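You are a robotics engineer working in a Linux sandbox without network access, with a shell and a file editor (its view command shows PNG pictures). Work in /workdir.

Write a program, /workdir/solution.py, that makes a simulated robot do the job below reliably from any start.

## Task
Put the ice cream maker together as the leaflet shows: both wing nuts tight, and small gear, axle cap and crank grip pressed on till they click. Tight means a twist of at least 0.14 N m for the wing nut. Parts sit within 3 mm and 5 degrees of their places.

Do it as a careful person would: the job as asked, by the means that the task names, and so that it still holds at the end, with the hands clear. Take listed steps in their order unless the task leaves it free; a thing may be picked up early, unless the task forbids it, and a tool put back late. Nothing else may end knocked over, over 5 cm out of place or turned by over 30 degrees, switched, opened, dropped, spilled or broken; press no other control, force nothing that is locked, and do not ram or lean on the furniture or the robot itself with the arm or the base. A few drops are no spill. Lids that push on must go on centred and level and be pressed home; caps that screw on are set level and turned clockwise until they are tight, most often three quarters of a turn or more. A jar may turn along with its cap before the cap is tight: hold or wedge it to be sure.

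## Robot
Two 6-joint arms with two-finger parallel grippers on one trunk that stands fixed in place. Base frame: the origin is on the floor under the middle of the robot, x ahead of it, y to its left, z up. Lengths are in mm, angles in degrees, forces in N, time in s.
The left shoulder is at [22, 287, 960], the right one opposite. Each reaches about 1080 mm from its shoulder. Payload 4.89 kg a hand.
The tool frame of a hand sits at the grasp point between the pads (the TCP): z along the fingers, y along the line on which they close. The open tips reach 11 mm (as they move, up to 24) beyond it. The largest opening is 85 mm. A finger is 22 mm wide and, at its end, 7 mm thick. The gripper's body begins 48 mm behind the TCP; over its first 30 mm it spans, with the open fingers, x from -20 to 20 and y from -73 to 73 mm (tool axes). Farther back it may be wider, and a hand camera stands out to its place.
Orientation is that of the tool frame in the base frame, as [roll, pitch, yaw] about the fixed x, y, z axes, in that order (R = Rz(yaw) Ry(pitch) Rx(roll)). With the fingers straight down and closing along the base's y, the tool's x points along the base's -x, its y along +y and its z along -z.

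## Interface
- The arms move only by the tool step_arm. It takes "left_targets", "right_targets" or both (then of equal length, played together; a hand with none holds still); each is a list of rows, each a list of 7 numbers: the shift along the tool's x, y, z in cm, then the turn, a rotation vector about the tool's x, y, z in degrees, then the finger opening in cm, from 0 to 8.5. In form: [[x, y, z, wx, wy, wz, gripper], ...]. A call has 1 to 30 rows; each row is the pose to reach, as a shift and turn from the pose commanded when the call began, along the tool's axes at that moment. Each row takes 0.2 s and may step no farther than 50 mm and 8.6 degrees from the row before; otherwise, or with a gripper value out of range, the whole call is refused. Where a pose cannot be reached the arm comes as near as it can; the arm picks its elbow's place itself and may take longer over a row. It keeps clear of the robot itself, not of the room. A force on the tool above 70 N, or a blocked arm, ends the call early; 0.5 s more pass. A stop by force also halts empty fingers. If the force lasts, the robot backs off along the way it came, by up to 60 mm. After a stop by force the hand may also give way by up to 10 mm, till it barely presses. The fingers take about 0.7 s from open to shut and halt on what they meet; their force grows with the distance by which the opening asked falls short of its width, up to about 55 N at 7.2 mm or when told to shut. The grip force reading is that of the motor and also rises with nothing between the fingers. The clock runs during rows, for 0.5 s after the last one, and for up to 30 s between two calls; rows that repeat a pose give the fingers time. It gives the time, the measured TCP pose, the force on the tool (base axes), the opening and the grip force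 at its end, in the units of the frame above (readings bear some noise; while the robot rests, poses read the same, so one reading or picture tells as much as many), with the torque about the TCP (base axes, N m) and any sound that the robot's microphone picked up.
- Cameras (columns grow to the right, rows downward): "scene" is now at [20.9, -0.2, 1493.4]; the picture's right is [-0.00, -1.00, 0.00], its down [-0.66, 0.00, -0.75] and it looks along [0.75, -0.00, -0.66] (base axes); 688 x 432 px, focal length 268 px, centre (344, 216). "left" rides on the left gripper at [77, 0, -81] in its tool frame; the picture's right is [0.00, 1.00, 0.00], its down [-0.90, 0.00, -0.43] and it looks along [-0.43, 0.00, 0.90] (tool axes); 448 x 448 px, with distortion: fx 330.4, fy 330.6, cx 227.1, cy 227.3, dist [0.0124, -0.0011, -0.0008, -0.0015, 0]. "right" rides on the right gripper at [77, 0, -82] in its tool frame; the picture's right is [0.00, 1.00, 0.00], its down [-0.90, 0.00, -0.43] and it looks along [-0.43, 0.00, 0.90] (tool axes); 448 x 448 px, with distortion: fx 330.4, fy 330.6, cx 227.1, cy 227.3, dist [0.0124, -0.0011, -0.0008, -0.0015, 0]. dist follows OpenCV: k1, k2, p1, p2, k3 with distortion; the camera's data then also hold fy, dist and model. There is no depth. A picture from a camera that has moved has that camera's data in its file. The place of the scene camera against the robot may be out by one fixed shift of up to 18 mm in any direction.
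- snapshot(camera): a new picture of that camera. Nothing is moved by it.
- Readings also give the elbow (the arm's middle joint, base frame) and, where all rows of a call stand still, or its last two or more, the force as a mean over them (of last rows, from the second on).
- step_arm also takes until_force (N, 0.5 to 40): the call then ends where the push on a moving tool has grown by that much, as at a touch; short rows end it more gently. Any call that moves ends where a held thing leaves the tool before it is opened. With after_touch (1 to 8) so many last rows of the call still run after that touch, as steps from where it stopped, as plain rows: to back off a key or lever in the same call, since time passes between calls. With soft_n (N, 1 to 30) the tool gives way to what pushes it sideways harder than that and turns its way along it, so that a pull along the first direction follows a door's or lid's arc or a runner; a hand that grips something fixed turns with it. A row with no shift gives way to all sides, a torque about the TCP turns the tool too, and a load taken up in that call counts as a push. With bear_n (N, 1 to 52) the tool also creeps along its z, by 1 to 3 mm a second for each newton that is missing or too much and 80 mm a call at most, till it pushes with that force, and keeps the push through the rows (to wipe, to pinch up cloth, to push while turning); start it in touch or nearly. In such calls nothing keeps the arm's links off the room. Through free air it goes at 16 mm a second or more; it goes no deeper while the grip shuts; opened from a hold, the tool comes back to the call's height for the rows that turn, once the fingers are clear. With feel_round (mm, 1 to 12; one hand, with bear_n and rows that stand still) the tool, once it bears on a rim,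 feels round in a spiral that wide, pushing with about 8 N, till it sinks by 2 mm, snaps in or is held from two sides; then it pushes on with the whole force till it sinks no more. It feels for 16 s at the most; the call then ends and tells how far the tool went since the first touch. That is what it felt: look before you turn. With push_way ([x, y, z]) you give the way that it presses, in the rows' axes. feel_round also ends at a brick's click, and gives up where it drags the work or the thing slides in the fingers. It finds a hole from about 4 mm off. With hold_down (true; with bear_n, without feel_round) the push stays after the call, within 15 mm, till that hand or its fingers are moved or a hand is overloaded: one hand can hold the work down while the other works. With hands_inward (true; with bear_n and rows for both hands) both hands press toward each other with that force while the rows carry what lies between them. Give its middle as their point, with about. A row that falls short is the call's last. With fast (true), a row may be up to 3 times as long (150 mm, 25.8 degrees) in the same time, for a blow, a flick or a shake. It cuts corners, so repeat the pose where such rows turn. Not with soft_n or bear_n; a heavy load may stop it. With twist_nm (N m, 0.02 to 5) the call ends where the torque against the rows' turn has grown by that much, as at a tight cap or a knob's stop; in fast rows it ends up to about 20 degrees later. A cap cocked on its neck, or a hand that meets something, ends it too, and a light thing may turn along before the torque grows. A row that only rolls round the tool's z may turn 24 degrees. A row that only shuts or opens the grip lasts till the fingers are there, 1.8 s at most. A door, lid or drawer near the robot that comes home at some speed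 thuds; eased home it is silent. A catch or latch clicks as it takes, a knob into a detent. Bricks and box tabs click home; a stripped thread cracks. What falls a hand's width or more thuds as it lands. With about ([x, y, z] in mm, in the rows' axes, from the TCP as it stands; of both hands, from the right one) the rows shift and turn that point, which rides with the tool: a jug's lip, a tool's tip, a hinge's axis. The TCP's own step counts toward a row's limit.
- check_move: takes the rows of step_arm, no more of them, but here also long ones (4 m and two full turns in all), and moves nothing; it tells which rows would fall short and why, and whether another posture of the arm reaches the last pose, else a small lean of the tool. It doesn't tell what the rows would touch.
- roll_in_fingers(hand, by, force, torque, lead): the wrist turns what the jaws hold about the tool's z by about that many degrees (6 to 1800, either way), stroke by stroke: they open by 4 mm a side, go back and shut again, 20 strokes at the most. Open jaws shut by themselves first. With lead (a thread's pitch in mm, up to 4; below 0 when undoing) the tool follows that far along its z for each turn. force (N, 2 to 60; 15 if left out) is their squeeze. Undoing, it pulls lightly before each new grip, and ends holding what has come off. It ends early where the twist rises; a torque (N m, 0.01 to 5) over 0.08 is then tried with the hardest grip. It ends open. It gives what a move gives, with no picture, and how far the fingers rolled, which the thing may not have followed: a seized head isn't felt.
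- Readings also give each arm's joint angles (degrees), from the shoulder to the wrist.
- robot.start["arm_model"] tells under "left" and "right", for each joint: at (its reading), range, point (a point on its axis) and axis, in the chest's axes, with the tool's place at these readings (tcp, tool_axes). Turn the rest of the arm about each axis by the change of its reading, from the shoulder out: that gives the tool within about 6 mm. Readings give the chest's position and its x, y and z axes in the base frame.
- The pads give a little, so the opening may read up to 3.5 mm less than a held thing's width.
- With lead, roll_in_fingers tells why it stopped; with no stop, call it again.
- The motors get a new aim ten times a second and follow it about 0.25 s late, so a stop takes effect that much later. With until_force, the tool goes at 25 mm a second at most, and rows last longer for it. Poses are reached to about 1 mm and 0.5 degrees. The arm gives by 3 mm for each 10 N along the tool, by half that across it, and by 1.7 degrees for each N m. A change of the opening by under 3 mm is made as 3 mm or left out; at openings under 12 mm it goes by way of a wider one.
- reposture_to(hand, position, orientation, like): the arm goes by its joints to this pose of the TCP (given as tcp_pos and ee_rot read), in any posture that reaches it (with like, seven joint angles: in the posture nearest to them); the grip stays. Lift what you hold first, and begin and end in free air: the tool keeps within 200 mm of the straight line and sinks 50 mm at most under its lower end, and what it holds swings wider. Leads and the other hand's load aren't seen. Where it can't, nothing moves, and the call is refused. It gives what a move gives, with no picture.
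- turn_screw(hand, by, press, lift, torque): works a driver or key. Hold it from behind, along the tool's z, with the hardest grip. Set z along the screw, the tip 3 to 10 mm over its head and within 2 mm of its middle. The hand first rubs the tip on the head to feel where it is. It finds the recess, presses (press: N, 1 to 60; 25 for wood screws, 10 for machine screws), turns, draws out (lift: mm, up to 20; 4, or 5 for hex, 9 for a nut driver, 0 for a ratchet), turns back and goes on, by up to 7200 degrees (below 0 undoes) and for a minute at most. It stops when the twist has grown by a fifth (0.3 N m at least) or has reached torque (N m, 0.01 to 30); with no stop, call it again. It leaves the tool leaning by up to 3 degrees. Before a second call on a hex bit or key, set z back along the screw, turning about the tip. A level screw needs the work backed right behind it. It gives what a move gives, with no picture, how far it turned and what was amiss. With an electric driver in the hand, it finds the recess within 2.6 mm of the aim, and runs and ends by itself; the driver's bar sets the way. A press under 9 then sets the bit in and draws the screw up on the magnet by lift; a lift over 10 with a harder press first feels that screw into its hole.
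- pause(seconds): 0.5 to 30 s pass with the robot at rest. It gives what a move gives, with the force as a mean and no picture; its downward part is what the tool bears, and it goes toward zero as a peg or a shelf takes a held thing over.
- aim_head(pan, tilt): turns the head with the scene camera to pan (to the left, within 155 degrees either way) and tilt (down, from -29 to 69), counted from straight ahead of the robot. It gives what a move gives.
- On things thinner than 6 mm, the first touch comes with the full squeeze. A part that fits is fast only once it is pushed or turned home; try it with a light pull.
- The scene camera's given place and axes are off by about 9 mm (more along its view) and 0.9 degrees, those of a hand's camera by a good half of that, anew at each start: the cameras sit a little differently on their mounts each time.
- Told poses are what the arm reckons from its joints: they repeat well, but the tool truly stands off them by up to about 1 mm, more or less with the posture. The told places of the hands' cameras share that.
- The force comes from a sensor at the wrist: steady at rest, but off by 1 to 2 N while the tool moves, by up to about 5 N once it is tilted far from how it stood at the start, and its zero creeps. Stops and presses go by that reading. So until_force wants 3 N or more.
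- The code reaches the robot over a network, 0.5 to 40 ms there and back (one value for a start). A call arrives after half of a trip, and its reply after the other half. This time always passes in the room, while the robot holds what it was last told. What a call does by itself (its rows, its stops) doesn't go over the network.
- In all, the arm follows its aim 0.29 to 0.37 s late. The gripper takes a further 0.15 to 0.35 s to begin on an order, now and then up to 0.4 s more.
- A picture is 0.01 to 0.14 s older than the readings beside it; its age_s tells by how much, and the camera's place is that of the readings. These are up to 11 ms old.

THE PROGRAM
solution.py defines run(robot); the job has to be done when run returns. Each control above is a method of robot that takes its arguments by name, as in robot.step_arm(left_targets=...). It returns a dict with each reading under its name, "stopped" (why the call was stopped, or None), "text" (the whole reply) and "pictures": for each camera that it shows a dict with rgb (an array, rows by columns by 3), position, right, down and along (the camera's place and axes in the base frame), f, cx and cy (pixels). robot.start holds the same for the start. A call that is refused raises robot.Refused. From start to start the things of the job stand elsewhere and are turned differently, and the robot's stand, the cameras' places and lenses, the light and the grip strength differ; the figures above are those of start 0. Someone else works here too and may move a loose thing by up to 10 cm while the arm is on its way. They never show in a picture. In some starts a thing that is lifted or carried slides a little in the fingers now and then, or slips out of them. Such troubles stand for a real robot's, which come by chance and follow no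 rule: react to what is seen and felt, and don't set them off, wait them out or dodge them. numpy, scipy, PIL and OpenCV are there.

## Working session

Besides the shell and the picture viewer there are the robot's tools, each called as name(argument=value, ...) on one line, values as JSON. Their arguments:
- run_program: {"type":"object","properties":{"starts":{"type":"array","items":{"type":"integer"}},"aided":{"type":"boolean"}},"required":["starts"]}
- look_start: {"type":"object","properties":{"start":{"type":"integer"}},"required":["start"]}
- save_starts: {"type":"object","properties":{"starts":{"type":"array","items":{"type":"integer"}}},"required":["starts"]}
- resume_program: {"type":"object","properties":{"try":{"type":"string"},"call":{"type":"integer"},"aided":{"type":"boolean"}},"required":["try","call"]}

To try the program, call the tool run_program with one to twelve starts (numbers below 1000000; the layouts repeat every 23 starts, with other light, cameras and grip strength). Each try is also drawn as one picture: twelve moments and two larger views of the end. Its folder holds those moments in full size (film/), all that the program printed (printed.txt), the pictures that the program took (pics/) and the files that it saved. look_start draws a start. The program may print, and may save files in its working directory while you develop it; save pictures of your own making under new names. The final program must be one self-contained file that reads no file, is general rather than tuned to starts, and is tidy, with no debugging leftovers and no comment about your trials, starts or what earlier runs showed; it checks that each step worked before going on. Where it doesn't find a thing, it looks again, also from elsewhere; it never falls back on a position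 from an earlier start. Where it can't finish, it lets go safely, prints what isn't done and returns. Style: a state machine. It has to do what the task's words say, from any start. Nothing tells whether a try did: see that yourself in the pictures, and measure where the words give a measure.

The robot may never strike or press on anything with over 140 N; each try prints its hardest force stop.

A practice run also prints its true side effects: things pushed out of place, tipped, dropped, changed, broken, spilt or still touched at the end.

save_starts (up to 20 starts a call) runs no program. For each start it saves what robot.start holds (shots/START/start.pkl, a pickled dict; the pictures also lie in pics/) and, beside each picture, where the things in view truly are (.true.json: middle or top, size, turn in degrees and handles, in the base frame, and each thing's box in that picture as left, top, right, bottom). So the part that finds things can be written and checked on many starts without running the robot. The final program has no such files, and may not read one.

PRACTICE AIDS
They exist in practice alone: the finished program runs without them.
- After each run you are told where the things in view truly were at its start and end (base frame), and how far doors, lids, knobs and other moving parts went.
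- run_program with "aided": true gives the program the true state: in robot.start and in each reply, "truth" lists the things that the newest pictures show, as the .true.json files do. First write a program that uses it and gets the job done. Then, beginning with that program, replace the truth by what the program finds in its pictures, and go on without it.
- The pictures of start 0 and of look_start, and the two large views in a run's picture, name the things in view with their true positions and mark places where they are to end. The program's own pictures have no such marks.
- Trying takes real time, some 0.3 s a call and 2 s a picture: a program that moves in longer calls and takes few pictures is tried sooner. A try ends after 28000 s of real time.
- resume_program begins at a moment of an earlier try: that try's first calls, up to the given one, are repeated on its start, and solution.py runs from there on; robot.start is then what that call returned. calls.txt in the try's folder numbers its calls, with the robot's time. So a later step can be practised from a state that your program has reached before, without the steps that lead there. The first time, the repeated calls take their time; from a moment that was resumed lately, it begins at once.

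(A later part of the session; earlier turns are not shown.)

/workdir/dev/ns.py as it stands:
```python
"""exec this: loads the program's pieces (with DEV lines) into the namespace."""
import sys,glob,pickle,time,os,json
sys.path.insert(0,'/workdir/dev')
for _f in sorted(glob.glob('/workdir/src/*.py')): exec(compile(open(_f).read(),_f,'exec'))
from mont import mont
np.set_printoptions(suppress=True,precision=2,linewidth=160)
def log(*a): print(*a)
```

```bash
cd /workdir; cat src/90_assembly.py src/99_dev.py
```

```text
# ---------------------------------------------------------------- the state machine

MOST_SETBACKS = 14
MOST_SETBACKS = 4  #DEV
TIGHT, TIGHT_ENOUGH, FORK_SHUT, FORK_OPEN = 0.22, 0.18, 17.0, 44.0
TWIST_TRIES = [0, 0.7, -0.7]
MESH_TRIES = [0, *[side * 0.9 * k for k in range(1, 8) for side in (1, -1)]]


class Assembly:
    """Each state is a method that returns the next one; trouble leads to recover."""

    def __init__(self, robot):
        self.robot, self.crew = robot, Crew(robot)
        self.link, self.scene = self.crew.link, None
        self.step, self.thing, self.hop, self.arm = None, None, None, None
        self.sureness, self.spin = 0.0, 0.0
        self.setbacks, self.hops, self.surveys = 0, 0, 0

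    def run(self):
        state = self.find_table
        while state:
            log('==', state.__name__, self.step and self.step.title, 'call', CALLS[0], 'time', self.link.readings['time'])  #DEV
            try:
                state = state()
            except (Trouble, self.robot.Refused) as trouble:
                log('!! TROUBLE', repr(trouble))  #DEV
                self.setbacks += 1
                state = self.recover if self.setbacks < MOST_SETBACKS + 4 else self.report

    # ---- finding

    def find_table(self):
        """Finds the board roughly with the head's camera."""
        picture = self.robot.start['pictures']['scene']
        for pan in (0, 25, -25, None):
            middle, share = spot_board(View(picture, told_pose(picture)))
            if share > 0.45:
                self.scene = self.crew.scene = Scene(frame(middle))
                return self.survey
            if pan is not None:
                self.robot.aim_head(pan=pan, tilt=42)
                picture = self.robot.snapshot(camera='scene')['pictures']['scene']
        return self.report

    def survey(self):
        """Looks over the whole board; the first time, this also calibrates the hands' cameras."""
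        views, scene = [], self.scene
        for arm in self.crew.arms:
            self.arm = arm
            some = self.crew.survey(arm, (0, 25, -25)[self.surveys % 3])
            if not self.surveys:
                arm.correction = calibrate(some)[0]
                for view in some:
                    view.pose = told_pose(view.picture) @ arm.correction
            views += some
        if not self.surveys:
            scene.board = find_board(views, scene.board)
            scene.ground = bare_ground(scene.board)
        self.surveys += 1
        scene.search(views, scene.board[:3, 3], (230, 480))
        if scene.tub.pose is None or self.thing and self.thing.pose is None:
            raise Trouble('something is missing')
        scene.tub.pose = frame(scene.tub.pose[:3, 3], turn(UP, wrap(heading(scene.tub.pose[:3, 0]), 180)))
        return self.choose

    def undone(self):
        done = [thing.step for thing in self.scene.things if thing.fast] if self.scene else []
        return [step for step in STEPS if step not in done]

    def choose(self):
        """Takes up the first step of the leaflet that is not done."""
        if self.scene.tub.pose is None:
            return self.survey
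        if not self.undone():
            return self.withdraw
        self.step = self.undone()[0]
        things = [t for t in self.scene.things if t.kind.name == self.step.name and t.step in (None, self.step)]
        self.thing = min(things, key=lambda t: (t.step is None, t.pose is None, t is not self.thing))
        if self.thing.step:
            return self.fastening()
        return self.seek if self.thing.pose is None else self.look

    def seek(self):
        """Looks for a lost part around its last place, and then everywhere."""
        spot, self.thing.last_seen = self.thing.last_seen, None
        if spot is None:
            return self.survey
        spot = np.append(spot[:2], BOARD_TOP)
        self.scene.search(self.crew.views_of(spot, 120, 3, best_lean=22), spot, (150, 150))
        return self.seek if self.thing.pose is None else self.look

    def look(self):
        """Finds the part's pose anew from close by."""
        thing = self.thing
        views = self.crew.views_of(thing.middle, thing.shape.radius, 2 + (len(thing.kind.rests) > 1), thing)
        self.scene.prepare(views, thing)
        score, pose = match(thing.kind, thing.middle, views, self.scene.ground)
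        log('look', score, show(pose)); note('look', views, [(thing.shape, pose)]); truth(thing)  #DEV
        if score < FOUND:
            thing.pose, thing.last_seen = None, thing.middle
            raise Trouble('the part is not where it was')
        thing.pose, self.sureness = pose, agreement(thing.shape, pose, views)
        return self.plan

    # ---- taking and leaving

    def goals(self):
        """The poses in which the part may rest in the machine before it is fastened."""
        seat = self.scene.tub.pose @ frame(self.step.seat + UP * self.step.proud)
        return np.array([seat @ frame(rotation=turn(UP, spin)) for spin in self.spins()])

    def spins(self):
        return range(0, 360, self.step.name != 'nut' and self.thing.kind.period or 15)

    def headroom(self):
        return max(HOVER, self.step.gates[0][1] + 20) - self.step.seat[2] - self.step.proud

    def plan(self):
        self.hop = plan_hop(self.crew.space(self.thing), self.crew.arms, self.thing, self.goals(), self.headroom())
        self.hops += 1
        log('plan', describe(self.thing), self.hop.price, self.hop.arm.name, 'w', self.hop.width, 'lean', tilt_of(self.hop.start @ self.hop.grasp @ frame(rotation=UPSIDE_DOWN)), 'to', self.hop.landing and show(self.hop.landing[0]))  #DEV
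        if not np.isfinite(self.hop.price) or self.hops > 4 * len(STEPS):
            raise Trouble('no grasp suits the part')
        self.arm, self.thing.pose = self.hop.arm, self.hop.start
        return self.pick

    def pick(self):
        arm, thing, hop = self.arm, self.thing, self.hop
        self.crew.travel(arm, backed(thing.pose @ hop.grasp, READY), hop.width + SPARE)
        view = arm.photograph()
        self.scene.prepare([view], thing)
        score, pose = track(thing.shape, thing.pose, [view], (2, 2, 0.15, 0.7, 0.7, 2), lattice((8, 8, 0), 1))
        log('ready', score, 'of', self.sureness, show(inverse(thing.pose) @ pose)); note('ready', [view], [(thing.shape, pose)]); truth(thing)  #DEV
        if score < 0.5 * self.sureness:
            raise Trouble('the part has moved')
        thing.pose, tool = pose, pose @ hop.grasp
        thing.failed_grasps.append(tool)
        arm.settle(backed(tool, READY), 1.2)
        if arm.creep(tool, 5, 4.5) > 3:
            raise Trouble('the fingers met something')
        if not self.link.readings['stopped']:
            arm.settle(tool, 0.7)
        arm.grip(0)
        held = inverse(arm.pose) @ thing.pose
        jaws = held @ hop.grasp
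        held = shifted(turned(held, swing(jaws[:3, 1], (0, 1, 0)), jaws[:3, 3]), (0, -jaws[1, 3], 0))
        thing.pose, thing.held, self.link.sounds = None, held, []
        self.make_sure_of_load()
        if arm.move(shifted(arm.pose, UP * 14), 5, until_force=15):
            raise Trouble('the part is caught')
        self.make_sure_of_load()
        return self.set_down if hop.landing else self.line_up

    def holding(self):
        return 0.4 * self.hop.width < self.arm.width < self.hop.width + 6

    def make_sure_of_load(self):
        if not self.holding():
            raise Trouble('the part is not in the hand')

    def let_go(self):
        """Opens the hand and draws it back; the part stays where it is."""
        arm, thing = self.arm, self.thing
        thing.pose, thing.held = arm.pose @ thing.held, None
        arm.grip(max(self.hop.width, arm.width) + SPARE)
        arm.move(arm.in_reach(backed(arm.pose, READY)), 15)

    def set_down(self):
        """Leaves the part on the mat, where a better grasp can be had."""
        arm, thing, space = self.arm, self.thing, self.crew.space()
        ways = [self.hop.landing] if self.hop.landing else [
            *landings(space, thing.kind, self.hop.start[:3, :3]), [self.hop.start] * 2]
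        tools = np.array([alike(way[0], thing.kind.period) @ inverse(thing.held) for way in ways])
        prices = tool_prices(space, [arm], tools.reshape(-1, 4, 4), self.hop.width, 'leave')[0]
        way, spin = np.unravel_index(np.argmin(prices) if np.isfinite(prices.min()) else -1 % len(prices), tools.shape[:2])
        tool = tools[way, spin]
        self.crew.travel(arm, shifted(tool, UP * 22))
        self.make_sure_of_load()
        arm.creep(shifted(tool, UP * -3), 2.5, 4)
        log('set down', show(arm.pose @ thing.held))  #DEV
        self.let_go()
        thing.pose = ways[way][1]
        return self.choose if self.setbacks < MOST_SETBACKS else self.withdraw

    # ---- building in

    def find_machine(self, views):
        if self.scene.refit_machine(views) < SEEN and self.scene.refit_machine(views, 110) < SEEN:
            raise Trouble('the machine is not where it was')

    def sight(self):
        """Refits the part in the hand and the machine from a new picture."""
        self.make_sure_of_load()
        view = self.arm.photograph()
        if self.scene.refit_held(self.thing, view) < GLIMPSED:
            raise Trouble('the part sits badly in the hand')
        self.find_machine([view])
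        return view

    def line_up(self):
        """Holds the part over its place, turned as suits the arm best."""
        for again in (False, True):
            tools = self.goals() @ inverse(self.thing.held)
            prices = tool_prices(self.crew.space(), [self.arm], tools, self.hop.width, 'build', self.headroom())[0]
            prices += [gap(tool, self.arm.pose)[1] / 300 for tool in tools]
            if not np.isfinite(prices.min()):
                raise Trouble('this grasp does not suit the machine')
            self.spin, hover = self.spins()[np.argmin(prices)], shifted(tools[np.argmin(prices)], UP * self.headroom())
            if again and max(gap(self.arm.pose, hover)) < 6:
                break
            self.crew.travel(self.arm, hover)
            self.sight()
        return self.insert

    def foot(self):
        """Where the foot of the part in the hand is, in the tub's frame."""
        return (inverse(self.scene.tub.pose) @ self.arm.pose @ self.thing.held)[:3, 3]

    def aim(self, base, height, attempt=0):
        """The tool pose that has the part's foot at a height, centred on a part of the machine."""
        tub, spin = self.scene.tub.pose, self.spin
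        if self.step.name == 'wheel':
            spin -= wrap(heading(self.scene.built('gear').pose[:3, 0]) - heading(tub[:3, 0]), 36) * 10 / 28
        if base.kind.name == 'gear':
            spot, spin = self.foot(), spin + MESH_TRIES[attempt]
        else:
            spot = np.array((*self.step.seat[:2], height)) - (base.step.seat if base.step else 0)
            spot, spin = apply(inverse(tub) @ base.pose, spot), spin + TWIST_TRIES[attempt]
        return tub @ frame((*spot[:2], height), turn(UP, spin)) @ inverse(self.thing.held)

    def at_height(self, height):
        return shifted(self.arm.pose, UP * (height - self.foot()[2]))

    def pass_gate(self, base, height, bottom):
        """Lowers the part through a gate; where it lands on a rim, it feels for the way in."""
        arm, through, meshing = self.arm, height - min(4.5, 0.6 * (height - bottom)), base.kind.name == 'gear'
        if self.foot()[2] > height + 12:
            arm.move(self.aim(base, self.foot()[2]), 20, rest=0)
            if arm.creep(self.aim(base, height + 7), 5, 5) > 4:
                raise Trouble('the part met something on its way down')
        for attempt in range(len(MESH_TRIES if meshing else TWIST_TRIES)):
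            if self.foot()[2] < through:
                break
            if self.foot()[2] < height + 2:
                arm.move(self.at_height(height + 4))
            if not (meshing and attempt):
                view = self.sight()
                if base is not self.scene.tub:
                    self.scene.refit_part(base, [view])
            over = self.aim(base, height + 3, attempt)
            arm.settle(over, 0.5)
            arm.move(shifted(over, UP * (bottom - height - 5)), 2.5, until_force=4)
            log('peck', attempt, 'foot', self.foot(), 'gate', height)  #DEV
            if self.foot()[2] > through and not meshing:
                arm.feel_down(3 + attempt)
                log('felt', self.foot(), self.link.readings['text'].splitlines()[-1][-70:])  #DEV
            self.make_sure_of_load()
        if self.foot()[2] > through:
            raise Trouble('the part finds no way in')

    def insert(self):
        step, thing = self.step, self.thing
        rest = step.seat[2] + step.proud
        for (name, height), bottom in zip(step.gates, [height + 7 for _, height in step.gates[1:]] + [rest]):
            self.pass_gate(self.scene.built(name), height, bottom)
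            if self.foot()[2] > bottom + 2:
                self.arm.creep(self.at_height(bottom - 1), 2.5, 6)
        log('seated', self.foot(), 'of', rest)  #DEV
        self.let_go()
        thing.pose = upright(frame((*thing.pose[:2, 3], self.scene.tub.pose[2, 3] + rest), thing.pose[:3, :3]))
        thing.step, thing.failed_grasps = step, []
        return self.fastening()

    def fastening(self):
        return self.press if self.step.press else self.screw if self.step.proud else self.check

    # ---- fastening

    def best_hand(self, tools, prices):
        """Makes the arm with the cheapest of some tool poses the working one, and gives that pose."""
        arm, best = np.unravel_index(np.argmin(prices), prices.shape)
        if not np.isfinite(prices.min()):
            raise Trouble('no hand gets there')
        self.arm = self.crew.arms[arm]
        return tools[best]

    def is_there(self):
        """Whether a new picture shows the part in the machine; both their poses are brought up to date."""
        view = self.arm.photograph()
        self.find_machine([view])
        return self.scene.refit_part(self.thing, [view]) > GLIMPSED

    def fork_point(self):
        return apply(self.scene.built('bridge').pose, (*self.step.seat[:2], 24))

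    def screw(self):
        """Turns the nut down with the fingers as a loose fork about its wings, half a turn at a time."""
        arms, nut = self.crew.arms, self.thing
        forks = np.array([backed(frame(rotation=tool_axes(heading(self.fork_point() - arm.base), lean)), 16)
                          for arm in arms for lean in range(9)])
        tools = frame(self.fork_point()) @ forks
        fork = self.best_hand(forks, np.array([arm.strain(tools) + 30 * (1 + tools[:, 2, 2]) + (arm is not self.arm) / 3
                                               for arm in arms]))
        arm, start = self.arm, (heading(nut.pose[:3, 0] @ fork[:3, :3]) + 125) % 180 - 125

        def over_wings(height):
            return arm.in_reach(frame(self.fork_point() + UP * height) @ fork @ frame(rotation=turn(UP, start)))

        def rolled():
            return heading(arm.pose[:3, 0] @ fork[:3, :3])

        self.crew.travel(arm, over_wings(35), FORK_OPEN)
        if not self.is_there():
            return self.check
        arm.settle(over_wings(22), 1)
        if arm.creep(over_wings(0), 4, 5) > 3:
            raise Trouble('the fingers met something')
        arm.settle(over_wings(0), 0.7)
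        loose_strokes, twist = 2 * (nut.pose[2, 3] - self.scene.tub.pose[2, 3] - self.step.seat[2]) - 3, 0
        for stroke in range(17):
            slack, arm.opening = arm.reading('ft_torque')[2], FORK_SHUT
            while rolled() < 90 and not twist:
                if not arm.roll(95 - rolled(), 23.9 if stroke < loose_strokes else 9.5, twist_nm=0.1):
                    break
                twist = self.tighten(slack)
            log('stroke', stroke, 'angle', rolled(), 'twist', twist)  #DEV
            arm.opening = FORK_OPEN
            if twist:
                break
            arm.roll(-190, 23.9)
        arm.grip(FORK_OPEN)
        arm.move(arm.in_reach(shifted(arm.pose, UP * 35)), 15)
        nut.fast = twist > TIGHT_ENOUGH
        return self.check

    def tighten(self, slack):
        """Turns on in small steps and gives the greatest twist, or 0 if the nut still runs freely."""
        twists = []
        for step in range(13):
            self.arm.roll(3.5, 4)
            twist = self.arm.reading('ft_torque')[2] - slack
            twists += [twist] * bool(twist > 0.085)
            if twist > TIGHT or len(twists) > 4 or step > 5 and not twists:
                break
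        return max(twists) if len(twists) > 2 or twist > TIGHT else 0

    def press(self):
        """Presses on the part's top with the edge of the fingers, harder and harder, till it clicks."""
        thing, opening = self.thing, 14.0 * (self.step.name == 'gear')
        if not self.link.heard('snap'):
            def top():
                return apply(thing.pose, (0, 0, thing.shape.vertices[:, 2].max()))

            edges = np.array([frame(-axes @ (9.5 * np.sign(lean), 0, fingertip(opening)), axes)
                              for lean in range(-52, 53, 8) if abs(lean) > 8
                              for axes in [tool_axes(azimuth, lean) for azimuth in ROUND]])
            tools = frame(top() + UP * 2) @ edges
            prices = tool_prices(self.crew.space(thing), self.crew.arms, tools, opening - SPARE, 'take')
            prices += [[gap(tool, arm.pose)[1] / 200 + (arm is not self.arm) for tool in tools] for arm in self.crew.arms]
            edge, arm = self.best_hand(edges, prices), self.arm
            self.crew.travel(arm, shifted(edge, top() + UP * 30), opening)
            if not self.is_there():
                return self.check
            arm.settle(shifted(edge, top() + UP * 8), 0.6)
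            slack = arm.reading('wrist_force')
            arm.move(shifted(edge, top() - UP * 4), 1.5, until_force=3.5)
            for force in np.linspace(0, self.step.press, 10)[1:]:
                sunk = (shifted(edge, top()) - arm.pose)[2, 3]
                if self.link.heard('snap') or sunk > self.step.proud + 5:
                    break
                arm.bear(UP * force - (arm.reading('wrist_force') - slack))
            arm.move(arm.in_reach(shifted(arm.pose, UP * 40)), 15)
        thing.fast = self.link.heard('snap')
        if self.link.heard('pop') and self.scene.built('cap') not in (None, thing):
            self.scene.built('cap').fast = False
        self.link.sounds = []
        return self.check

    # ---- checking

    def check(self):
        """Looks whether the part sits where it should."""
        thing, step, scene = self.thing, self.step, self.scene
        views = self.crew.views_of(thing.middle, thing.shape.radius, 2, thing, arm=self.arm, best_lean=46)
        self.find_machine(views)
        scene.prepare(views, thing)
        seat = scene.tub.pose @ frame(step.seat, turn(UP, heading(thing.pose[:3, 0]) - heading(scene.tub.pose[:3, 0])))
        turns = np.linspace(-0.5, 0.5, 13)[1:] * (thing.kind.period % 360)
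        score, pose = track(thing.shape, seat, views, (1, 1, 0.5, 1, 1, 3), lattice((3, 3, 6), 1) + UP * 6,
                            spun(seat, UP, set(turns), seat[:3, 3]))
        off = pose[:3, 3] - seat[:3, 3]
        log('check', score, 'off', off, 'tilt', tilt_of(pose), 'yaw', heading(pose[:3, 0])); note('check', views, [(thing.shape, pose)]); truth(thing)  #DEV
        if score < GLIMPSED and not thing.fast:
            thing.pose, thing.step, thing.last_seen = None, None, seat[:3, 3]
            raise Trouble('the part is not in the machine')
        thing.pose = pose if score > SEEN else seat
        if (np.hypot(*off[:2]) > 3 or off[2] > step.proud + 2.5 or tilt_of(pose) > 5) and score > SEEN and not thing.fast:
            thing.step, self.sureness = None, score
            self.setbacks += 1
            log('!! TROUBLE out of place')  #DEV
            return self.plan if self.setbacks < MOST_SETBACKS else self.withdraw
        thing.fast = thing.fast or not step.proud
        if not thing.fast:
            raise Trouble('the part is not fast')
        return self.choose

    # ---- trouble and the end

    def recover(self):
        """Gets the hand clear, with its part set down safely, and starts the step again."""
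        arm, thing = self.arm, self.thing
        if thing and thing.held is not None:
            if self.holding():
                self.hop = self.hop._replace(landing=None)
                if not arm.move(arm.in_reach(shifted(arm.pose, UP * 35)), 5, until_force=15):
                    return self.set_down
                self.let_go()
            else:
                thing.held, thing.last_seen = None, arm.pose[:3, 3]
                arm.grip(max(self.hop.width, arm.width) + SPARE)
        if arm and arm.pose[2, 3] < BOARD_TOP + 220:
            arm.move(arm.in_reach(backed(arm.pose, 40)), 10, until_force=15)
        return self.choose if self.setbacks < MOST_SETBACKS else self.withdraw

    def withdraw(self):
        self.crew.park(*self.crew.arms)
        return self.report

    def report(self):
        if self.undone():
            print('Not done:', ', '.join(step.title for step in self.undone()))
        return None


def run(robot):
    Assembly(robot).run()
def truth(thing): LOG.append('    truth ' + '; '.join('%s %s yaw %s tilt %s z %s' % (t['name'], t['centre'], t['yaw'], t['tilt'], t['foot_top_z']) for t in TRUTH.get('now') or [] if t['name'].endswith((thing.kind.name, 'tub'))))  #DEV
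class Counted:  #DEV
    def __init__(s, r): s.r, s.start, s.Refused = r, r.start, r.Refused  #DEV
    def __getattr__(s, k):  #DEV
        def call(**a):  #DEV
            o = getattr(s.r, k)(**a); CALLS[0] += 1  #DEV
            if k == 'snapshot': TRUTH['now'] = o.get('truth')  #DEV
            return o  #DEV
        return call  #DEV
def run(robot):  #DEV
    import pickle, traceback, time  #DEV
    job = Assembly(Counted(robot)); t0 = time.process_time()  #DEV
    try: job.run()  #DEV
    except Exception: LOG.append(traceback.format_exc()); print(LOG[-1][-600:])  #DEV
    print('setbacks', job.setbacks, 'cpu', round(time.process_time() - t0), [l[11:70] for l in LOG if l.startswith('!!')])  #DEV
    open('log.txt', 'w').write('\n'.join(LOG)); pickle.dump(NOTES, open('notes.pkl', 'wb'))  #DEV
```

```bash
cd /workdir; cat dev/lg.sh; cat dev/notes.py; grep -v '^    \.' runs/021_start96/log.txt | cut -c1-170 | awk '/== choose/{next} /truth/{next} {print}' | head -150
```

```text
#!/bin/bash
# lg.sh RUN FROM TO [width]: part of a log, compact
f=$(ls -d /workdir/runs/$1* | tail -1)/log.txt
awk "/$2/{p=1} p{print} p&&/$3/{exit}" $f | sed -e 's/; ice cream maker tub.*//' -e 's/ hand): the force on the tool changed.*/ TOUCH/' -e 's/in row \([0-9]*\) (\(left\|right\)/r\1/' -e 's/, /,/g' -e "s/'//g" -e 's/\.0\b//g' -e 's/until_force: /uf/' -e 's/  */ /g' | cut -c1-${4:-170}
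"""notes.py RUN k k k ...: overlays of noted fits -> /tmp/n.png"""
exec(open('/workdir/dev/ns.py').read())
run=sorted(glob.glob('/workdir/runs/%s*'%sys.argv[1]))[-1]; N=pickle.load(open(run+'/notes.pkl','rb'))
PIC=dict(zip([int(l.split()[0]) for l in open(run+'/calls.txt') if 'snapshot' in l],sorted([f for f in glob.glob(run+'/pics/*.png') if '/000_' not in f],key=lambda f:int(os.path.basename(f).split('_')[0]))))
def shp(v,f): return Shape((v.astype(float),f.astype(int)))
def view_of(n,pose,tool,hand):
    f=PIC[n[0]][:-4]; j=json.load(open(f+'.json')); j=j.get('camera',j)
    pic=dict(j,rgb=cv2.imread(f+'.png')[...,::-1]); 
    if 'f' not in pic: pic['f']=pic['fx']
    return View(pic,pose,tool,[(shp(v,f_),p) for v,f_,p in hand])
def draw(v,items,size=400,pad=14,dots=True):
    P=np.vstack([v.outline(sh,po,500)[1] for sh,po in items])
    if len(P): c=(P.min(0)+P.max(0))/2; r=(P.max(0)-P.min(0)).max()/2+pad
    else: c,r=np.array([224,224]),224
    if os.environ.get('FULL'): c,r=np.array([224,224]),224
    sc=size/2/r; M=np.array([[-sc,0,size/2+sc*c[0]],[0,-sc,size/2+sc*c[1]]])
    im=cv2.warpAffine(np.ascontiguousarray(v.picture['rgb'][...,::-1]),M,(size,size),flags=cv2.INTER_CUBIC)
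    if dots:
        for p in P@M[:,:2].T+M[:,2]: cv2.circle(im,tuple(np.round(p).astype(int)),1 if sc>4 else 0,(255,0,255),-1)
    return im
if __name__=='__main__' and len(sys.argv)>2:
    ims=[]; S=int(os.environ.get('S',380))
    for k in sys.argv[2:]:
        _,tag,views,items=N[int(k)]
        for vw in views:
            im=draw(view_of(*vw),[(shp(v,f),p) for v,f,p in items],S); cv2.putText(im,'%s %s c%d'%(k,tag,vw[0][0]),(4,16),0,.55,(0,255,255),1); ims.append(im)
    c=min(len(ims),int(os.environ.get('C',4))); ims+=[0*ims[0]]*(-len(ims)%c)
    cv2.imwrite('/tmp/n.png',np.vstack([np.hstack(ims[i:i+c]) for i in range(0,len(ims),c)]))
== find_table None call 0 time 0.0
== survey None call 0 time 0.0
calibrate [ 0.8 -0.8  8.5] [-0.17  0.33  0.56] [0.8 0.8 0.8 0.8 0.8 0.8 0.8 0.8 0.8 0.8 0.8 0.8 0.8 0.8 0.8]
calibrate [ 0.8  0.1 -5.8] [-0.11 -0.    0.27] [0.4  0.44 0.44 0.68 0.68 0.68 0.68 0.68 0.68 0.68 0.68 0.68 0.68 0.68 0.68]
found cover 1.07 [870.  290.3 769.7] tilt 0.1 yaw 4.6 roll 0
found wheel 0.87 [ 714.6 -179.9  773.6] tilt 0.0 yaw -0.0 roll 0
found bridge 0.84 [ 860.7 -229.9  786.6] tilt 0.3 yaw -0.1 roll -0
found can 0.81 [837.3 172.2 797.8] tilt 0.1 yaw 4.6 roll 0
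found dasher 0.8 [724.9 170.1 820.3] tilt 0.2 yaw -0.1 roll -0
found tub 0.76 [839.7  -0.3 823.8] tilt 0.1 yaw 179.9 roll 0
found cap 0.99 [ 679.6 -284.7  766.6] tilt 0.0 yaw 2.5 roll 0
found grip 0.99 [ 700.  -329.   769.3] tilt 85.6 yaw 85.8 roll -1
found spacer 0.94 [881.9 378.1 763.3] tilt 0.0 yaw -0.3 roll -0
found bush 0.87 [790.8 411.3 767.5] tilt 0.0 yaw 4.8 roll -0
found nut 0.86 [727.9  88.3 765.6] tilt 90.3 yaw -145.2 roll -1
found gear 0.81 [ 832.6 -381.7  763.4] tilt 0.0 yaw 0.7 roll 0
found nut 0.7 [643.7 172.9 769.8] tilt 5.8 yaw 132.4 roll -4
== look cream can call 30 time 40.7
look 0.72 [837.  172.2 758.8] tilt 0.1 yaw -3.9 #0
== plan cream can call 35 time 79.1
plan [836.9 172.2 797.9] tilt 0.1 yaw -3.9 roll 0 0.7 left w 4.5 lean 7.95 to None
== pick cream can call 35 time 79.1
ready 0.46 of 0.51 [ 0.4 -0.6  0. ] tilt 0.4 yaw -0.2 #1
== line_up cream can call 42 time 91.4
held 0.37 slip [ 1.44 -0.2  -0.  ] moved [-0.25 -0.84 -1.55] [-0.27  0.07  0.66] [837.4  -2.8 914.8] tilt 0.2 yaw 58.9 #2
machine 0.44 [839.3  -0.4 758.7] tilt 0.0 yaw 0.7 #3
== insert cream can call 45 time 96.4
held 0.41 slip [ 0.1   0.28 -0.  ] moved [-0.29  0.05 -0.04] [-0.    0.17  0.18] [839.   -0.9 785.9] tilt 0.1 yaw 60.3 #4
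machine 0.32 [838.8  -0.  758.6] tilt 0.0 yaw 1.4 #5
peck 0 foot [ 0.9   0.64 11.35] gate 20
seated [ 0.9   0.64 11.35] of 12
== check cream can call 54 time 112.8
machine 0.53 [840.3  -0.  759.1] tilt 0.0 yaw 0.2 #6
check 0.75 off [-1.12  0.04 -0.19] tilt 0.16 yaw 59.46 #7
== look dasher call 58 time 118.2
look 0.76 [724.8 169.5 759.5] tilt 0.4 yaw 179.7 #8
== plan dasher call 62 time 124.5
plan [724.9 169.9 820. ] tilt 0.4 yaw 179.7 roll 0 1.08 left w 9.6 lean 15.74 to None
== pick dasher call 62 time 124.5
ready 0.55 of 0.59 [ 0.1 -0.2  0. ] tilt 0.3 yaw 0.2 #9
== line_up dasher call 69 time 138.1
held 0.32 slip [ 0.17  0.14 -0.  ] moved [-0.04 -0.21 -0.05] [-0.19  0.08  0.  ] [839.3  -0.8 917.9] tilt 0.5 yaw 0.3 #10
machine 0.53 [840.   -0.6 758.7] tilt 0.0 yaw -0.0 #11
== insert dasher call 74 time 147.9
held 0.36 slip [ 0.03 -0.2  -0.  ] moved [ 0.19  0.08 -0.01] [ 0.06 -0.05 -0.21] [839.9  -0.2 855.7] tilt 0.4 yaw -0.1 #12
machine 0.49 [840.2  -0.2 758.7] tilt 0.0 yaw 0.0 #13
  base can 0.51 [-1.1  0.2 11.8] tilt 0.2 yaw 59.3 #14
peck 0 foot [-0.66  0.22 25.6 ] gate 90
held 0.51 slip [0.02 0.18 0.  ] moved [-0.15 -0.11 -0.01] [-0.14 -0.26 -0.02] [838.9   0.2 784.3] tilt 0.4 yaw -0.0 #15
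machine 0.42 [839.6  -0.2 759.7] tilt 0.0 yaw 0.2 #16
  base can 0.47 [-0.7  0.3 11.9] tilt 0.2 yaw 59.3 #17
peck 0 foot [-1.36 -0.45 14.88] gate 20
seated [-1.36 -0.45 14.88] of 15
== check dasher call 85 time 168.6
machine 0.54 [840.2  -0.1 758.9] tilt 0.0 yaw -0.3 #18
check 0.58 off [-0.51 -0.08  0.1 ] tilt 0.25 yaw 0.76 #19
== look can cover call 89 time 176.7
look 0.88 [870.1 290.  759. ] tilt 0.0 yaw -2.4 #20
== plan can cover call 93 time 183.2
plan [870.1 290.1 769.7] tilt 0.0 yaw -2.4 roll 0 1.51 left w 23.6 lean 8.0 to None
== pick can cover call 93 time 183.2
ready 0.68 of 0.59 [ 0.2 -0.   0.1] tilt 0.8 yaw 0.1 #21
== line_up can cover call 99 time 193.6
held 0.38 slip [-0.67 -0.02  0.01] moved [-0.13  0.56  0.34] [-0.39  5.08  0.34] [840.3  -1.5 917.1] tilt 5.1 yaw 104.5 #22
machine 0.44 [840.3  -0.7 758.7] tilt 0.0 yaw -0.2 #23
== insert can cover call 103 time 200.3
held 0.47 slip [-0.27  0.06  0.  ] moved [-0.12  0.2   0.16] [ 0.01 -0.34 -0.  ] [839.3  -0.4 902.5] tilt 0.5 yaw 104.8 #24
machine 0.41 [840.1  -0.7 758.7] tilt 0.0 yaw -0.1 #25
  base dasher 0.48 [-1.3  0.2 15.1] tilt 0.4 yaw -0.1 #26
peck 0 foot [ 0.1   1.2  94.79] gate 136
held 0.48 slip [ 0.03  0.12 -0.  ] moved [-0.11 -0.06 -0.02] [-0.04  0.26  0.  ] [840.1   0.4 853.4] tilt 0.2 yaw 105.2 #27
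machine 0.36 [839.9  -0.  760.1] tilt 0.0 yaw 0.3 #28
  base can 0.55 [-0.9 -0.1 11.8] tilt 0.2 yaw 59.2 #29
peck 0 foot [-0.12 -0.33 83.58] gate 90
seated [-0.12 -0.33 83.58] of 84
== check can cover call 115 time 218.2
machine 0.51 [840.2   0.1 758.8] tilt 0.0 yaw 0.0 #30
check 0.6 off [ 0.33 -0.34  1.08] tilt 0.45 yaw 105.03 #31
== look gear bridge call 120 time 227.0
look 0.83 [ 839.7 -230.   765.8] tilt 0.4 yaw 0.0 #32
== plan gear bridge call 125 time 237.4
plan [ 861.1 -230.   785.4] tilt 0.4 yaw 0.0 roll 0 1.2 right w 9.4 lean 24.0 to None
== pick gear bridge call 125 time 237.4
ready 0.51 of 0.52 [0.4 0.4 0.1] tilt 0.5 yaw -0.1 #33
== line_up gear bridge call 130 time 250.1
held 0.48 slip [ 0.04  0.04 -0.  ] moved [ 0.04  0.02 -0.01] [-0.06 -0.24  0.3 ] [841.2   0.  916.7] tilt 0.4 yaw -0.3 #34
machine 0.43 [840.1   0.4 758.7] tilt 0.0 yaw -0.4 #35
== insert gear bridge call 133 time 254.3
held 0.48 slip [-0.17  0.17  0.  ] moved [ 0.12 -0.21  0.05] [-0.15 -0.3   0.05] [839.7  -0.  895.8] tilt 0.2 yaw -0.8 #36
machine 0.41 [840.2   0.1 758.7] tilt 0.0 yaw -0.4 #37
peck 0 foot [  0.14   0.34 107.34] gate 130
seated [  0.14   0.34 107.34] of 108
== check gear bridge call 140 time 265.3
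machine 0.49 [839.6  -0.1 758.5] tilt 0.0 yaw -0.3 #38
check 0.51 off [ 0.48  0.29 -0.52] tilt 0.07 yaw -0.15 #39
== look left wing nut call 144 time 272.1
look 0.94 [734.8  82.2 766. ] tilt 91.9 yaw -145.0 #40
== plan left wing nut call 152 time 288.9
plan [729.6  89.4 765.7] tilt 91.9 yaw -145.0 roll 17 12.58 left w 9.2 lean 20.79 to [855.9 284.8 765.6] tilt 88.0 yaw -120.0
== pick left wing nut call 152 time 288.9
ready 0.52 of 0.62 [-0.3  0.1 -0. ] tilt 0.5 yaw -0.1 #41
== set_down left wing nut call 157 time 307.0
set down [856.3 284.1 776.8] tilt 88.1 yaw -120.2
== look left wing nut call 163 time 317.1
look 0.85 [851.3 286.1 766. ] tilt 91.0 yaw -120.9 #42
== plan left wing nut call 170 time 328.9
plan [843.6 290.7 765.8] tilt 91.0 yaw -120.9 roll 17 8.16 left w 9.2 lean 16.91 to [704.4 -68.2 761.5] tilt 24.0 yaw 150.0
== pick left wing nut call 170 time 328.9
ready 0.5 of 0.58 [-0.1  0.1  0.3] tilt 0.4 yaw 0.0 #43
== set_down left wing nut call 175 time 347.8
set down [704.6 -68.1 762.6] tilt 23.8 yaw 150.2
== look left wing nut call 182 time 363.0
look 0.81 [704.2 -69.3 758.5] tilt 0.0 yaw 149.0 #44
== plan left wing nut call 190 time 380.4
plan [704.2 -69.3 767.5] tilt 0.0 yaw 149.0 roll 0 1.55 left w 14 lean 0.02 to None
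== pick left wing nut call 190 time 380.4
ready 0.53 of 0.52 [0.4 0.2 0. ] tilt 0.2 yaw 0.3 #45
== line_up left wing nut call 197 time 398.3
held 0.52 slip [-0.62  0.15  0.  ] moved [ 0.49 -0.11  0.39] [-0.02  0.39  0.1 ] [840.   73.6 916.6] tilt 0.5 yaw -30.3 #46
machine 0.37 [840.4  -0.2 758.8] tilt 0.0 yaw -0.1 #47
== insert left wing nut call 201 time 403.2
held 0.52 slip [-0.02 -0.34  0.  ] moved [-0.16 -0.31  0.01] [-0.02  0.28 -0.12] [840.5  73.5 895.9] tilt 0.2 yaw -30.2 #48
machine 0.34 [840.5  -0.2 758.7] tilt 0.0 yaw -0.2 #49
  base bridge 0.42 [  0.8   0.2 107.5] tilt 0.1 yaw 0.2 #50
peck 0 foot [  0.4   73.53 123.29] gate 130
seated [  0.4   73.53 123.29] of 123
== screw left wing nut call 208 time 413.3
machine 0.43 [840.2  -0.1 758.8] tilt 0.0 yaw -0.5 #51
  base nut 0.57 [  0.1  73.6 123. ] tilt 0.4 yaw -32.0 #52
stroke 0 angle 94.98 twist 0
stroke 1 angle 94.38 twist 0
stroke 2 angle 94.78 twist 0
stroke 3 angle 94.68 twist 0
stroke 4 angle 94.88 twist 0
stroke 5 angle 94.58 twist 0
stroke 6 angle 94.98 twist 0
stroke 7 angle 94.78 twist 0
stroke 8 angle 94.68 twist 0
stroke 9 angle 94.98 twist 0
stroke 10 angle 94.68 twist 0
stroke 11 angle 94.68 twist 0
stroke 12 angle 94.68 twist 0
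stroke 13 angle -41.82 twist 0.25
== check left wing nut call 246 time 525.5
machine 0.53 [840.9   0.5 758.9] tilt 0.0 yaw -1.4 #53
check 0.55 off [-0.57  0.01  0.53] tilt 1.64 yaw 51.98 #54
== look right wing nut call 250 time 530.4
look 0.77 [644.2 172.9 759.2] tilt 0.0 yaw 131.7 #55
== plan right wing nut call 257 time 543.1
plan [644.2 172.9 768.1] tilt 0.0 yaw 131.7 roll -0 1.51 right w 14 lean 0.02 to None
```

```bash
cd /workdir; ls runs/021_start96 runs/021_start94; cat runs/021_start96/printed.txt | head -30; head -c 1500 runs/021_start96/calls.txt
```

```text
runs/021_start94:
calls.txt
film.png
log.txt
notes.pkl
printed.txt
solution.py

runs/021_start96:
calls.txt
film.png
log.txt
notes.pkl
printed.txt
solution.py
Not done: axle cap, crank grip
setbacks 4 cpu 142 ["Trouble('the part is not in the hand')", "Trouble('the part is caught')", "Trouble('the way was blocked: stopped in row 7 (right hand)", "Trouble('the part is not in the machine')"]
1 1.7 s step_arm
2 4.0 s step_arm
3 4.0 s snapshot
4 6.5 s step_arm
5 6.5 s snapshot
6 9.1 s step_arm
7 9.1 s snapshot
8 11.1 s step_arm
9 11.1 s snapshot
10 13.5 s step_arm
11 13.5 s snapshot
12 17.1 s step_arm
13 17.1 s snapshot
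14 19.5 s step_arm
15 19.5 s snapshot
16 22.1 s step_arm
17 25.3 s step_arm
18 25.3 s snapshot
19 27.7 s step_arm
20 27.7 s snapshot
21 30.3 s step_arm
22 30.3 s snapshot
23 32.3 s step_arm
24 32.3 s snapshot
25 34.7 s step_arm
26 34.7 s snapshot
27 38.3 s step_arm
28 38.3 s snapshot
29 40.7 s step_arm
30 40.8 s snapshot
31 72.8 s step_arm
32 75.7 s step_arm
33 75.7 s snapshot
34 79.1 s step_arm
35 79.1 s snapshot
36 82.5 s step_arm
37 82.5 s snapshot
38 86.0 s step_arm
39 87.1 s step_arm
40 88.2 s step_arm
41 89.9 s step_arm
42 91.4 s step_arm
43 93.5 s step_arm
44 96.4 s step_arm
45 96.4 s snapshot
46 97.6 s step_arm
47 103.7 s step_arm
48 103.7 s snapshot
49 105.1 s step_arm
50 106.2 s step_arm
51 107.3 s step_arm
52 109.4 s step_arm
53 110.9 s step_arm
54 112.8 s step_arm
55 115.2 s step_arm
56 115.2 s snapshot
57 118.2 s step_arm
58 118.2 s snapshot
59 121.1 s step_arm
60 121.1 s snapshot
61 124.5 s step_arm
62 124.5 s snapshot
63 129.0 s step_arm
64 129.1 s snapshot
65 130.3 s step_arm
66 133.8 s step_arm
67 134.9 s step_arm
68 136.6 s step_arm
69 138.1 s step_arm
70 139.6 s step_arm
71 143.9 s step_arm
72 146.2 s step_arm
73 147.9 s step_arm
74 148.0 s snapshot
75 149.2 s step_arm
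76 152.7 s step_arm
77 152.7 s snapshot
78 154.0 s step_arm
79
```

```bash
cd /workdir; dev/lg.sh 021_start96 '== insert wheel spacer' '== look small gear' 190 | grep -v truth; dev/lg.sh 021_start96 '== pick axle cap' 'NOMATCH' 190 | grep -v '^ *truth' | head -70
```

```text
== insert wheel spacer call 364 time 775.2
 . 365 [776.4] l n1 p[896.6,1.5,953.3] F[-0.5,0.4,0.9] T[-0.03,-0.09,-0.01] w22.5 
 . 366 [777.9] l n4 {uf5} p[896.3,0.6,939.4] F[-0.9,0.1,1.3] T[0.02,-0.11,0.01] w22.5 
held 0.53 slip [0.38 0.04 0. ] moved [ 0.21 -0.28 -0.15] [ 0.06 -0.06 -0.01] [898.1 -1.1 912.1] tilt 0.2 yaw 133.5 #82
machine 0.42 [840.3 -0. 758.8] tilt 0 yaw -1.1 #83
 base bridge 0.5 [ 0.6 0.3 107.5] tilt 0.1 yaw 0.2 #84
 . 368 [779.2] l n2 p[896.4,0.4,936.3] F[-0.3,0.4,0.9] T[-0.04,-0.06,-0.03] w22.5 
 . 369 [780.4] l n2 p[895.5,2.2,936.2] F[-0.1,0.1,0.5] T[0,-0.04,0] w22.5 
 . 370 [781.4] l n2 p[896.5,0.5,935.9] F[-0.7,0.4,0.8] T[-0.04,-0.12,-0.01] w22.5 
 . 371 [782.9] l n15 {uf4} p[896.8,1,931.7] F[-0.3,0.7,0.7] T[-0.07,-0.09,-0.01] w22.5 r4 TOUCH
peck 0 foot [ 58.32 0.43 145.64] gate 147
 . 372 [803] l n3 {bear_n: 7,feel_round: 3,push_way: [-0.27563735581699916,0.0016777173049726951,0.9612602318534025]} p[902.1,-2.6,903] F[-4.1,4.1,7.5] T[-0.04,-0.18,-0.05] w22.5 
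felt [ 63.79 -2.95 116.94] head pan,tilt: [0.7,43.6]
seated [ 63.79 -2.95 116.94] of 117
 . 373 [805.3] l n2 p[901.7,-2.5,903] F[-0.9,0.2,0.6] T[-0.03,-0.15,-0.01] w35.1 
 . 374 [807.2] l n6 p[890.6,7.8,956.9] F[-0.6,0,0.4] T[-0.02,-0.11,-0.02] w35.1 
== check wheel spacer call 374 time 807.2
 . 375 [812.1] l n20 p[851.8,-16.7,954.4] F[1.5,-0.1,0.7] T[-0.07,0.2,0.01] w85.2 
 . 377 [815.7] l n14 p[882.7,45.9,954.6] F[-1.5,0.5,0] T[-0.07,-0.25,0.06] w85.2 
machine 0.38 [847. 9.2 759.7] tilt 0 yaw -13.2 #85
check 0.48 off [ 0.87 -0.93 -0.47] tilt 0.39 yaw 123.85 #86
== choose wheel spacer call 378 time 815.7
== look small gear call 378 time 815.7
== pick axle cap call 484 time 998.5
 . 485 [1003.5] r n18 p[702.6,-283.7,843.7] F[0.1,0.1,-0.8] T[-0.03,0.05,0] w29.1 
ready 0.58 of 0.67 [ 0. -0.1 0. ] tilt 0.3 yaw -0.1 #115
 . 487 [1006.9] r n13 {uf4.5} p[685.6,-284.6,786.5] F[-0.3,0.1,-0.7] T[-0.05,0.01,-0.02] w29.1 
 . 488 [1008.4] r n2 p[685.6,-284.6,786.5] F[-0.2,-0.3,-0.7] T[0.03,0.01,-0.02] w18 
 . 489 [1009.9] r n4 {uf15} p[685.4,-285,800.1] F[0.6,0.4,-0.8] T[-0.08,0.13,-0.03] w18 
== line_up axle cap call 489 time 1009.9
 . 490 [1011] r n1 p[685.7,-285.2,820.6] F[0.6,0.5,-0.7] T[-0.08,0.09,-0.01] w18 
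 . 491 [1013.1] r n18 p[774.3,-225.9,858] F[-0.6,1,-0.6] T[-0.16,-0.09,0.02] w0 r7 hand): the held thing left the tool; the commanded pose is now the measured one 
!! TROUBLE Trouble(the way was blocked: stopped r7 hand): the held thing left the tool; the commanded pose is now the measured one)
== recover axle cap call 491 time 1013.1
 . 492 [1014.8] r n2 p[774.4,-226,857.7] F[-0.5,0.8,-0.5] T[-0.12,-0.08,0.01] w28.8 
 . 493 [1017.3] r n6 {uf15} p[779.2,-223.8,898] F[0.4,0.3,-1.5] T[-0.09,0.08,0] w28.8 
== choose axle cap call 493 time 1017.3
== seek axle cap call 493 time 1017.3
 . 494 [1019.2] r n5 p[730.7,-256.4,979.1] F[0.1,0.5,-1.1] T[-0.08,0.02,-0.02] w84.9 
 . 496 [1023.6] r n18 p[785.6,-179.3,979] F[0,0.4,0.4] T[-0.09,-0.01,-0.03] w84.9 
 . 497 [1024.9] r n3 p[788.1,-175.1,979.3] F[-0.4,-0.1,-0.3] T[0.01,-0.04,-0.01] w84.9 
 . 499 [1027.7] r n10 p[700.9,-70.7,906.3] F[0.1,0.6,-1.5] T[-0.22,-0.02,0.06] w84.9 
found cap 0.68 [ 707.9 -259.8 766.2] tilt 0 yaw -2.7 roll 0
== look axle cap call 500 time 1027.7
 . 501 [1031.9] r n7 p[706.8,-240.1,853.7] F[0.2,0.6,-1] T[-0.12,0.06,0.01] w84.9 
 . 503 [1035.3] r n13 p[689,-258.4,854.6] F[-0.2,0.8,-0.7] T[-0.12,-0.02,-0.01] w84.9 
 . 505 [1038.7] r n13 p[702.8,-278.2,854.2] F[0.8,0.6,-0.4] T[-0.07,0.11,0.01] w84.9 
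look 0.62 [ 707.4 -266.7 767.8] tilt 89.9 yaw 178.8 #116
== plan axle cap call 506 time 1038.7
plan [ 707.6 -258.9 767.8] tilt 89.9 yaw 178.8 roll -1 3.98 right w 18.2 lean 65.91 to None
== pick axle cap call 506 time 1038.7
 . 507 [1040.5] r n1 p[702.9,-278,874.4] F[0.6,0.7,-0.5] T[-0.09,0.05,0] w84.9 
 . 508 [1043.5] r n12 p[709.2,-186.7,845.1] F[1,1,-2.2] T[-0.44,0.03,0] w29.7 
 . 509 [1045] r n4 p[708.1,-186.8,803.7] F[1.2,1.2,-3] T[-0.55,0.06,-0.05] w29.7 
ready 0.54 of 0.35 [-0. 0.2 -0.3] tilt 0.4 yaw -0 #117
 . 511 [1048.7] r n14 {uf4.5} p[708.2,-242.4,780.4] F[1.7,1.7,-3.1] T[-0.61,0.07,-0.1] w29.7 
 . 512 [1049.8] r n2 p[706.9,-242.3,780.6] F[1.2,1.7,-3.2] T[-0.64,0.04,-0.05] w29.7 
 . 513 [1050.8] r n2 p[708.1,-242.4,779.4] F[1.6,0.8,-2.8] T[-0.52,0.07,-0.11] w29.7 
 . 514 [1052] r n2 p[707.5,-241.2,780.6] F[1.4,1.6,-2.6] T[-0.55,0.05,-0.07] w29.7 
 . 515 [1053.7] r n2 p[707.4,-241.2,780.6] F[1.7,1.7,-2.4] T[-0.51,0.07,-0.1] w17.7 
 . 516 [1055.2] r n4 {uf15} p[707.4,-241.1,794.4] F[2.1,1.2,-3.1] T[-0.58,0.1,-0.16] w17.7 
== line_up axle cap call 516 time 1055.2
 . 517 [1059.3] r n15 p[887.2,-16.5,1141.5] F[-0.1,0.3,0.2] T[-0.05,-0.04,0.02] w17.7 
 . 518 [1061.8] r n9 p[894.4,-12.6,951.3] F[0.2,0.4,0.6] T[-0.08,0.03,0.03] w17.7 
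held 0.24 slip [-0.31 -0.09 0. ] moved [0.17 0.04 0.28] [-0.03 0.18 0.05] [903.3 -3.1 925.9] tilt 0.3 yaw 46.9 #118
machine 0.4 [846.8 8.9 758.5] tilt 0 yaw -13.5 #119
== insert axle cap call 519 time 1061.8
 . 520 [1063] r n1 p[893.4,-13.7,951.1] F[0.1,0.3,0.4] T[-0.09,0.01,0] w17.7 
 . 521 [1064.5] r n4 {uf5} p[894.4,-13.5,938.4] F[0.7,0.7,0.7] T[-0.14,0.12,0.05] w17.7 
held 0.3 slip [ 8.94 -0.41 -0. ] moved [ 0.1 -0.44 -10.01] [ 0.23 -23.72 -0.13] [905.7 -2.3 906. ] tilt 23.8 yaw 46.4 #120
machine 0.39 [847. 9.3 758.7] tilt 0 yaw -13.2 #121
 base bridge 0.5 [ 0.7 0.3 107.5] tilt 0.1 yaw 0.1 #122
 . 523 [1066.4] r n5 p[898.1,-8.2,941.6] F[0.3,0.9,-0.5] T[-0.13,0.05,-0.01] w17.7 
 . 524 [1067.3] r n3 p[897,-8.1,941.9] F[0.2,0.5,-0.9] T[-0.08,0.02,-0.02] w17.7 
 . 525 [1068.2] r n3 p[895.5,-8.2,942.2] F[-0.1,1.3,-0.3] T[-0.19,-0.04,-0.01] w17.7 
 . 526 [1069.3] r n7 {uf4} p[894.8,-9.2,940.6] F[-0.1,1.2,-0.3] T[-0.17,-0.01,-0.01] w17.7 
peck 0 foot [ 54.38 -2.27 146.35] gate 147
 . 527 [1078.2] r n3 {bear_n: 7,feel_round: 3,push_way: [0.1357155724343044,0.006916668563974569,0.9907236966454398]} p[896.3,-6.6,931.6] F[0,1.2,-0.2] T[-0.04,0.01,0.03] w17.1 r3 hand): it 
felt [ 55.4 1.25 137.46] or is held from two sides; the commanded pose is now the measured one
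seated [ 55.4 1.25 137.46] of 138
 . 528 [1079.7] r n2 p[896.4,-6.7,931.7] F[0.3,0.4,-0.3] T[-0.04,0.03,0.02] w29.1 
 . 529 [1081.6] r n6 p[881.6,-17.8,991.1] F[0.6,0.4,-0.4] T[-0.02,0.09,0] w29.1 
== press axle cap call 529 time 1081.6
 . 530 [1083.5] r n5 p[902,-1.7,967.7] F[0.6,0.2,-0.1] T[-0.04,0.08,0.03] w0 
machine 0.34 [853.6 9.3 758.5] tilt 0 yaw -19.9 #123
 base cap 0.13 [ 55.4 0.8 138. ] tilt 0 yaw 61.1 #124
== check axle cap call 531 time 1083.5
 . 532 [1085.2] r n3 p[872.9,-24.7,986.6] F[0.1,1.3,-0.3] T[-0.17,0,-0.03] w85.2 
 . 534 [1088.2] r n11 p[862.6,21.4,977.1] F[0,0.6,-1.1] T[-0.19,-0.1,0.02] w85.2 
machine 0.43 [853.3 9.3 758.6] tilt 0 yaw -20.2 #125
check 0.19 off [ 0.44 -1.06 0.11] tilt 0.32 yaw 40.65 #126
!! TROUBLE Trouble(the part is not in the machine)
== recover axle cap call 535 time 1088.2
```

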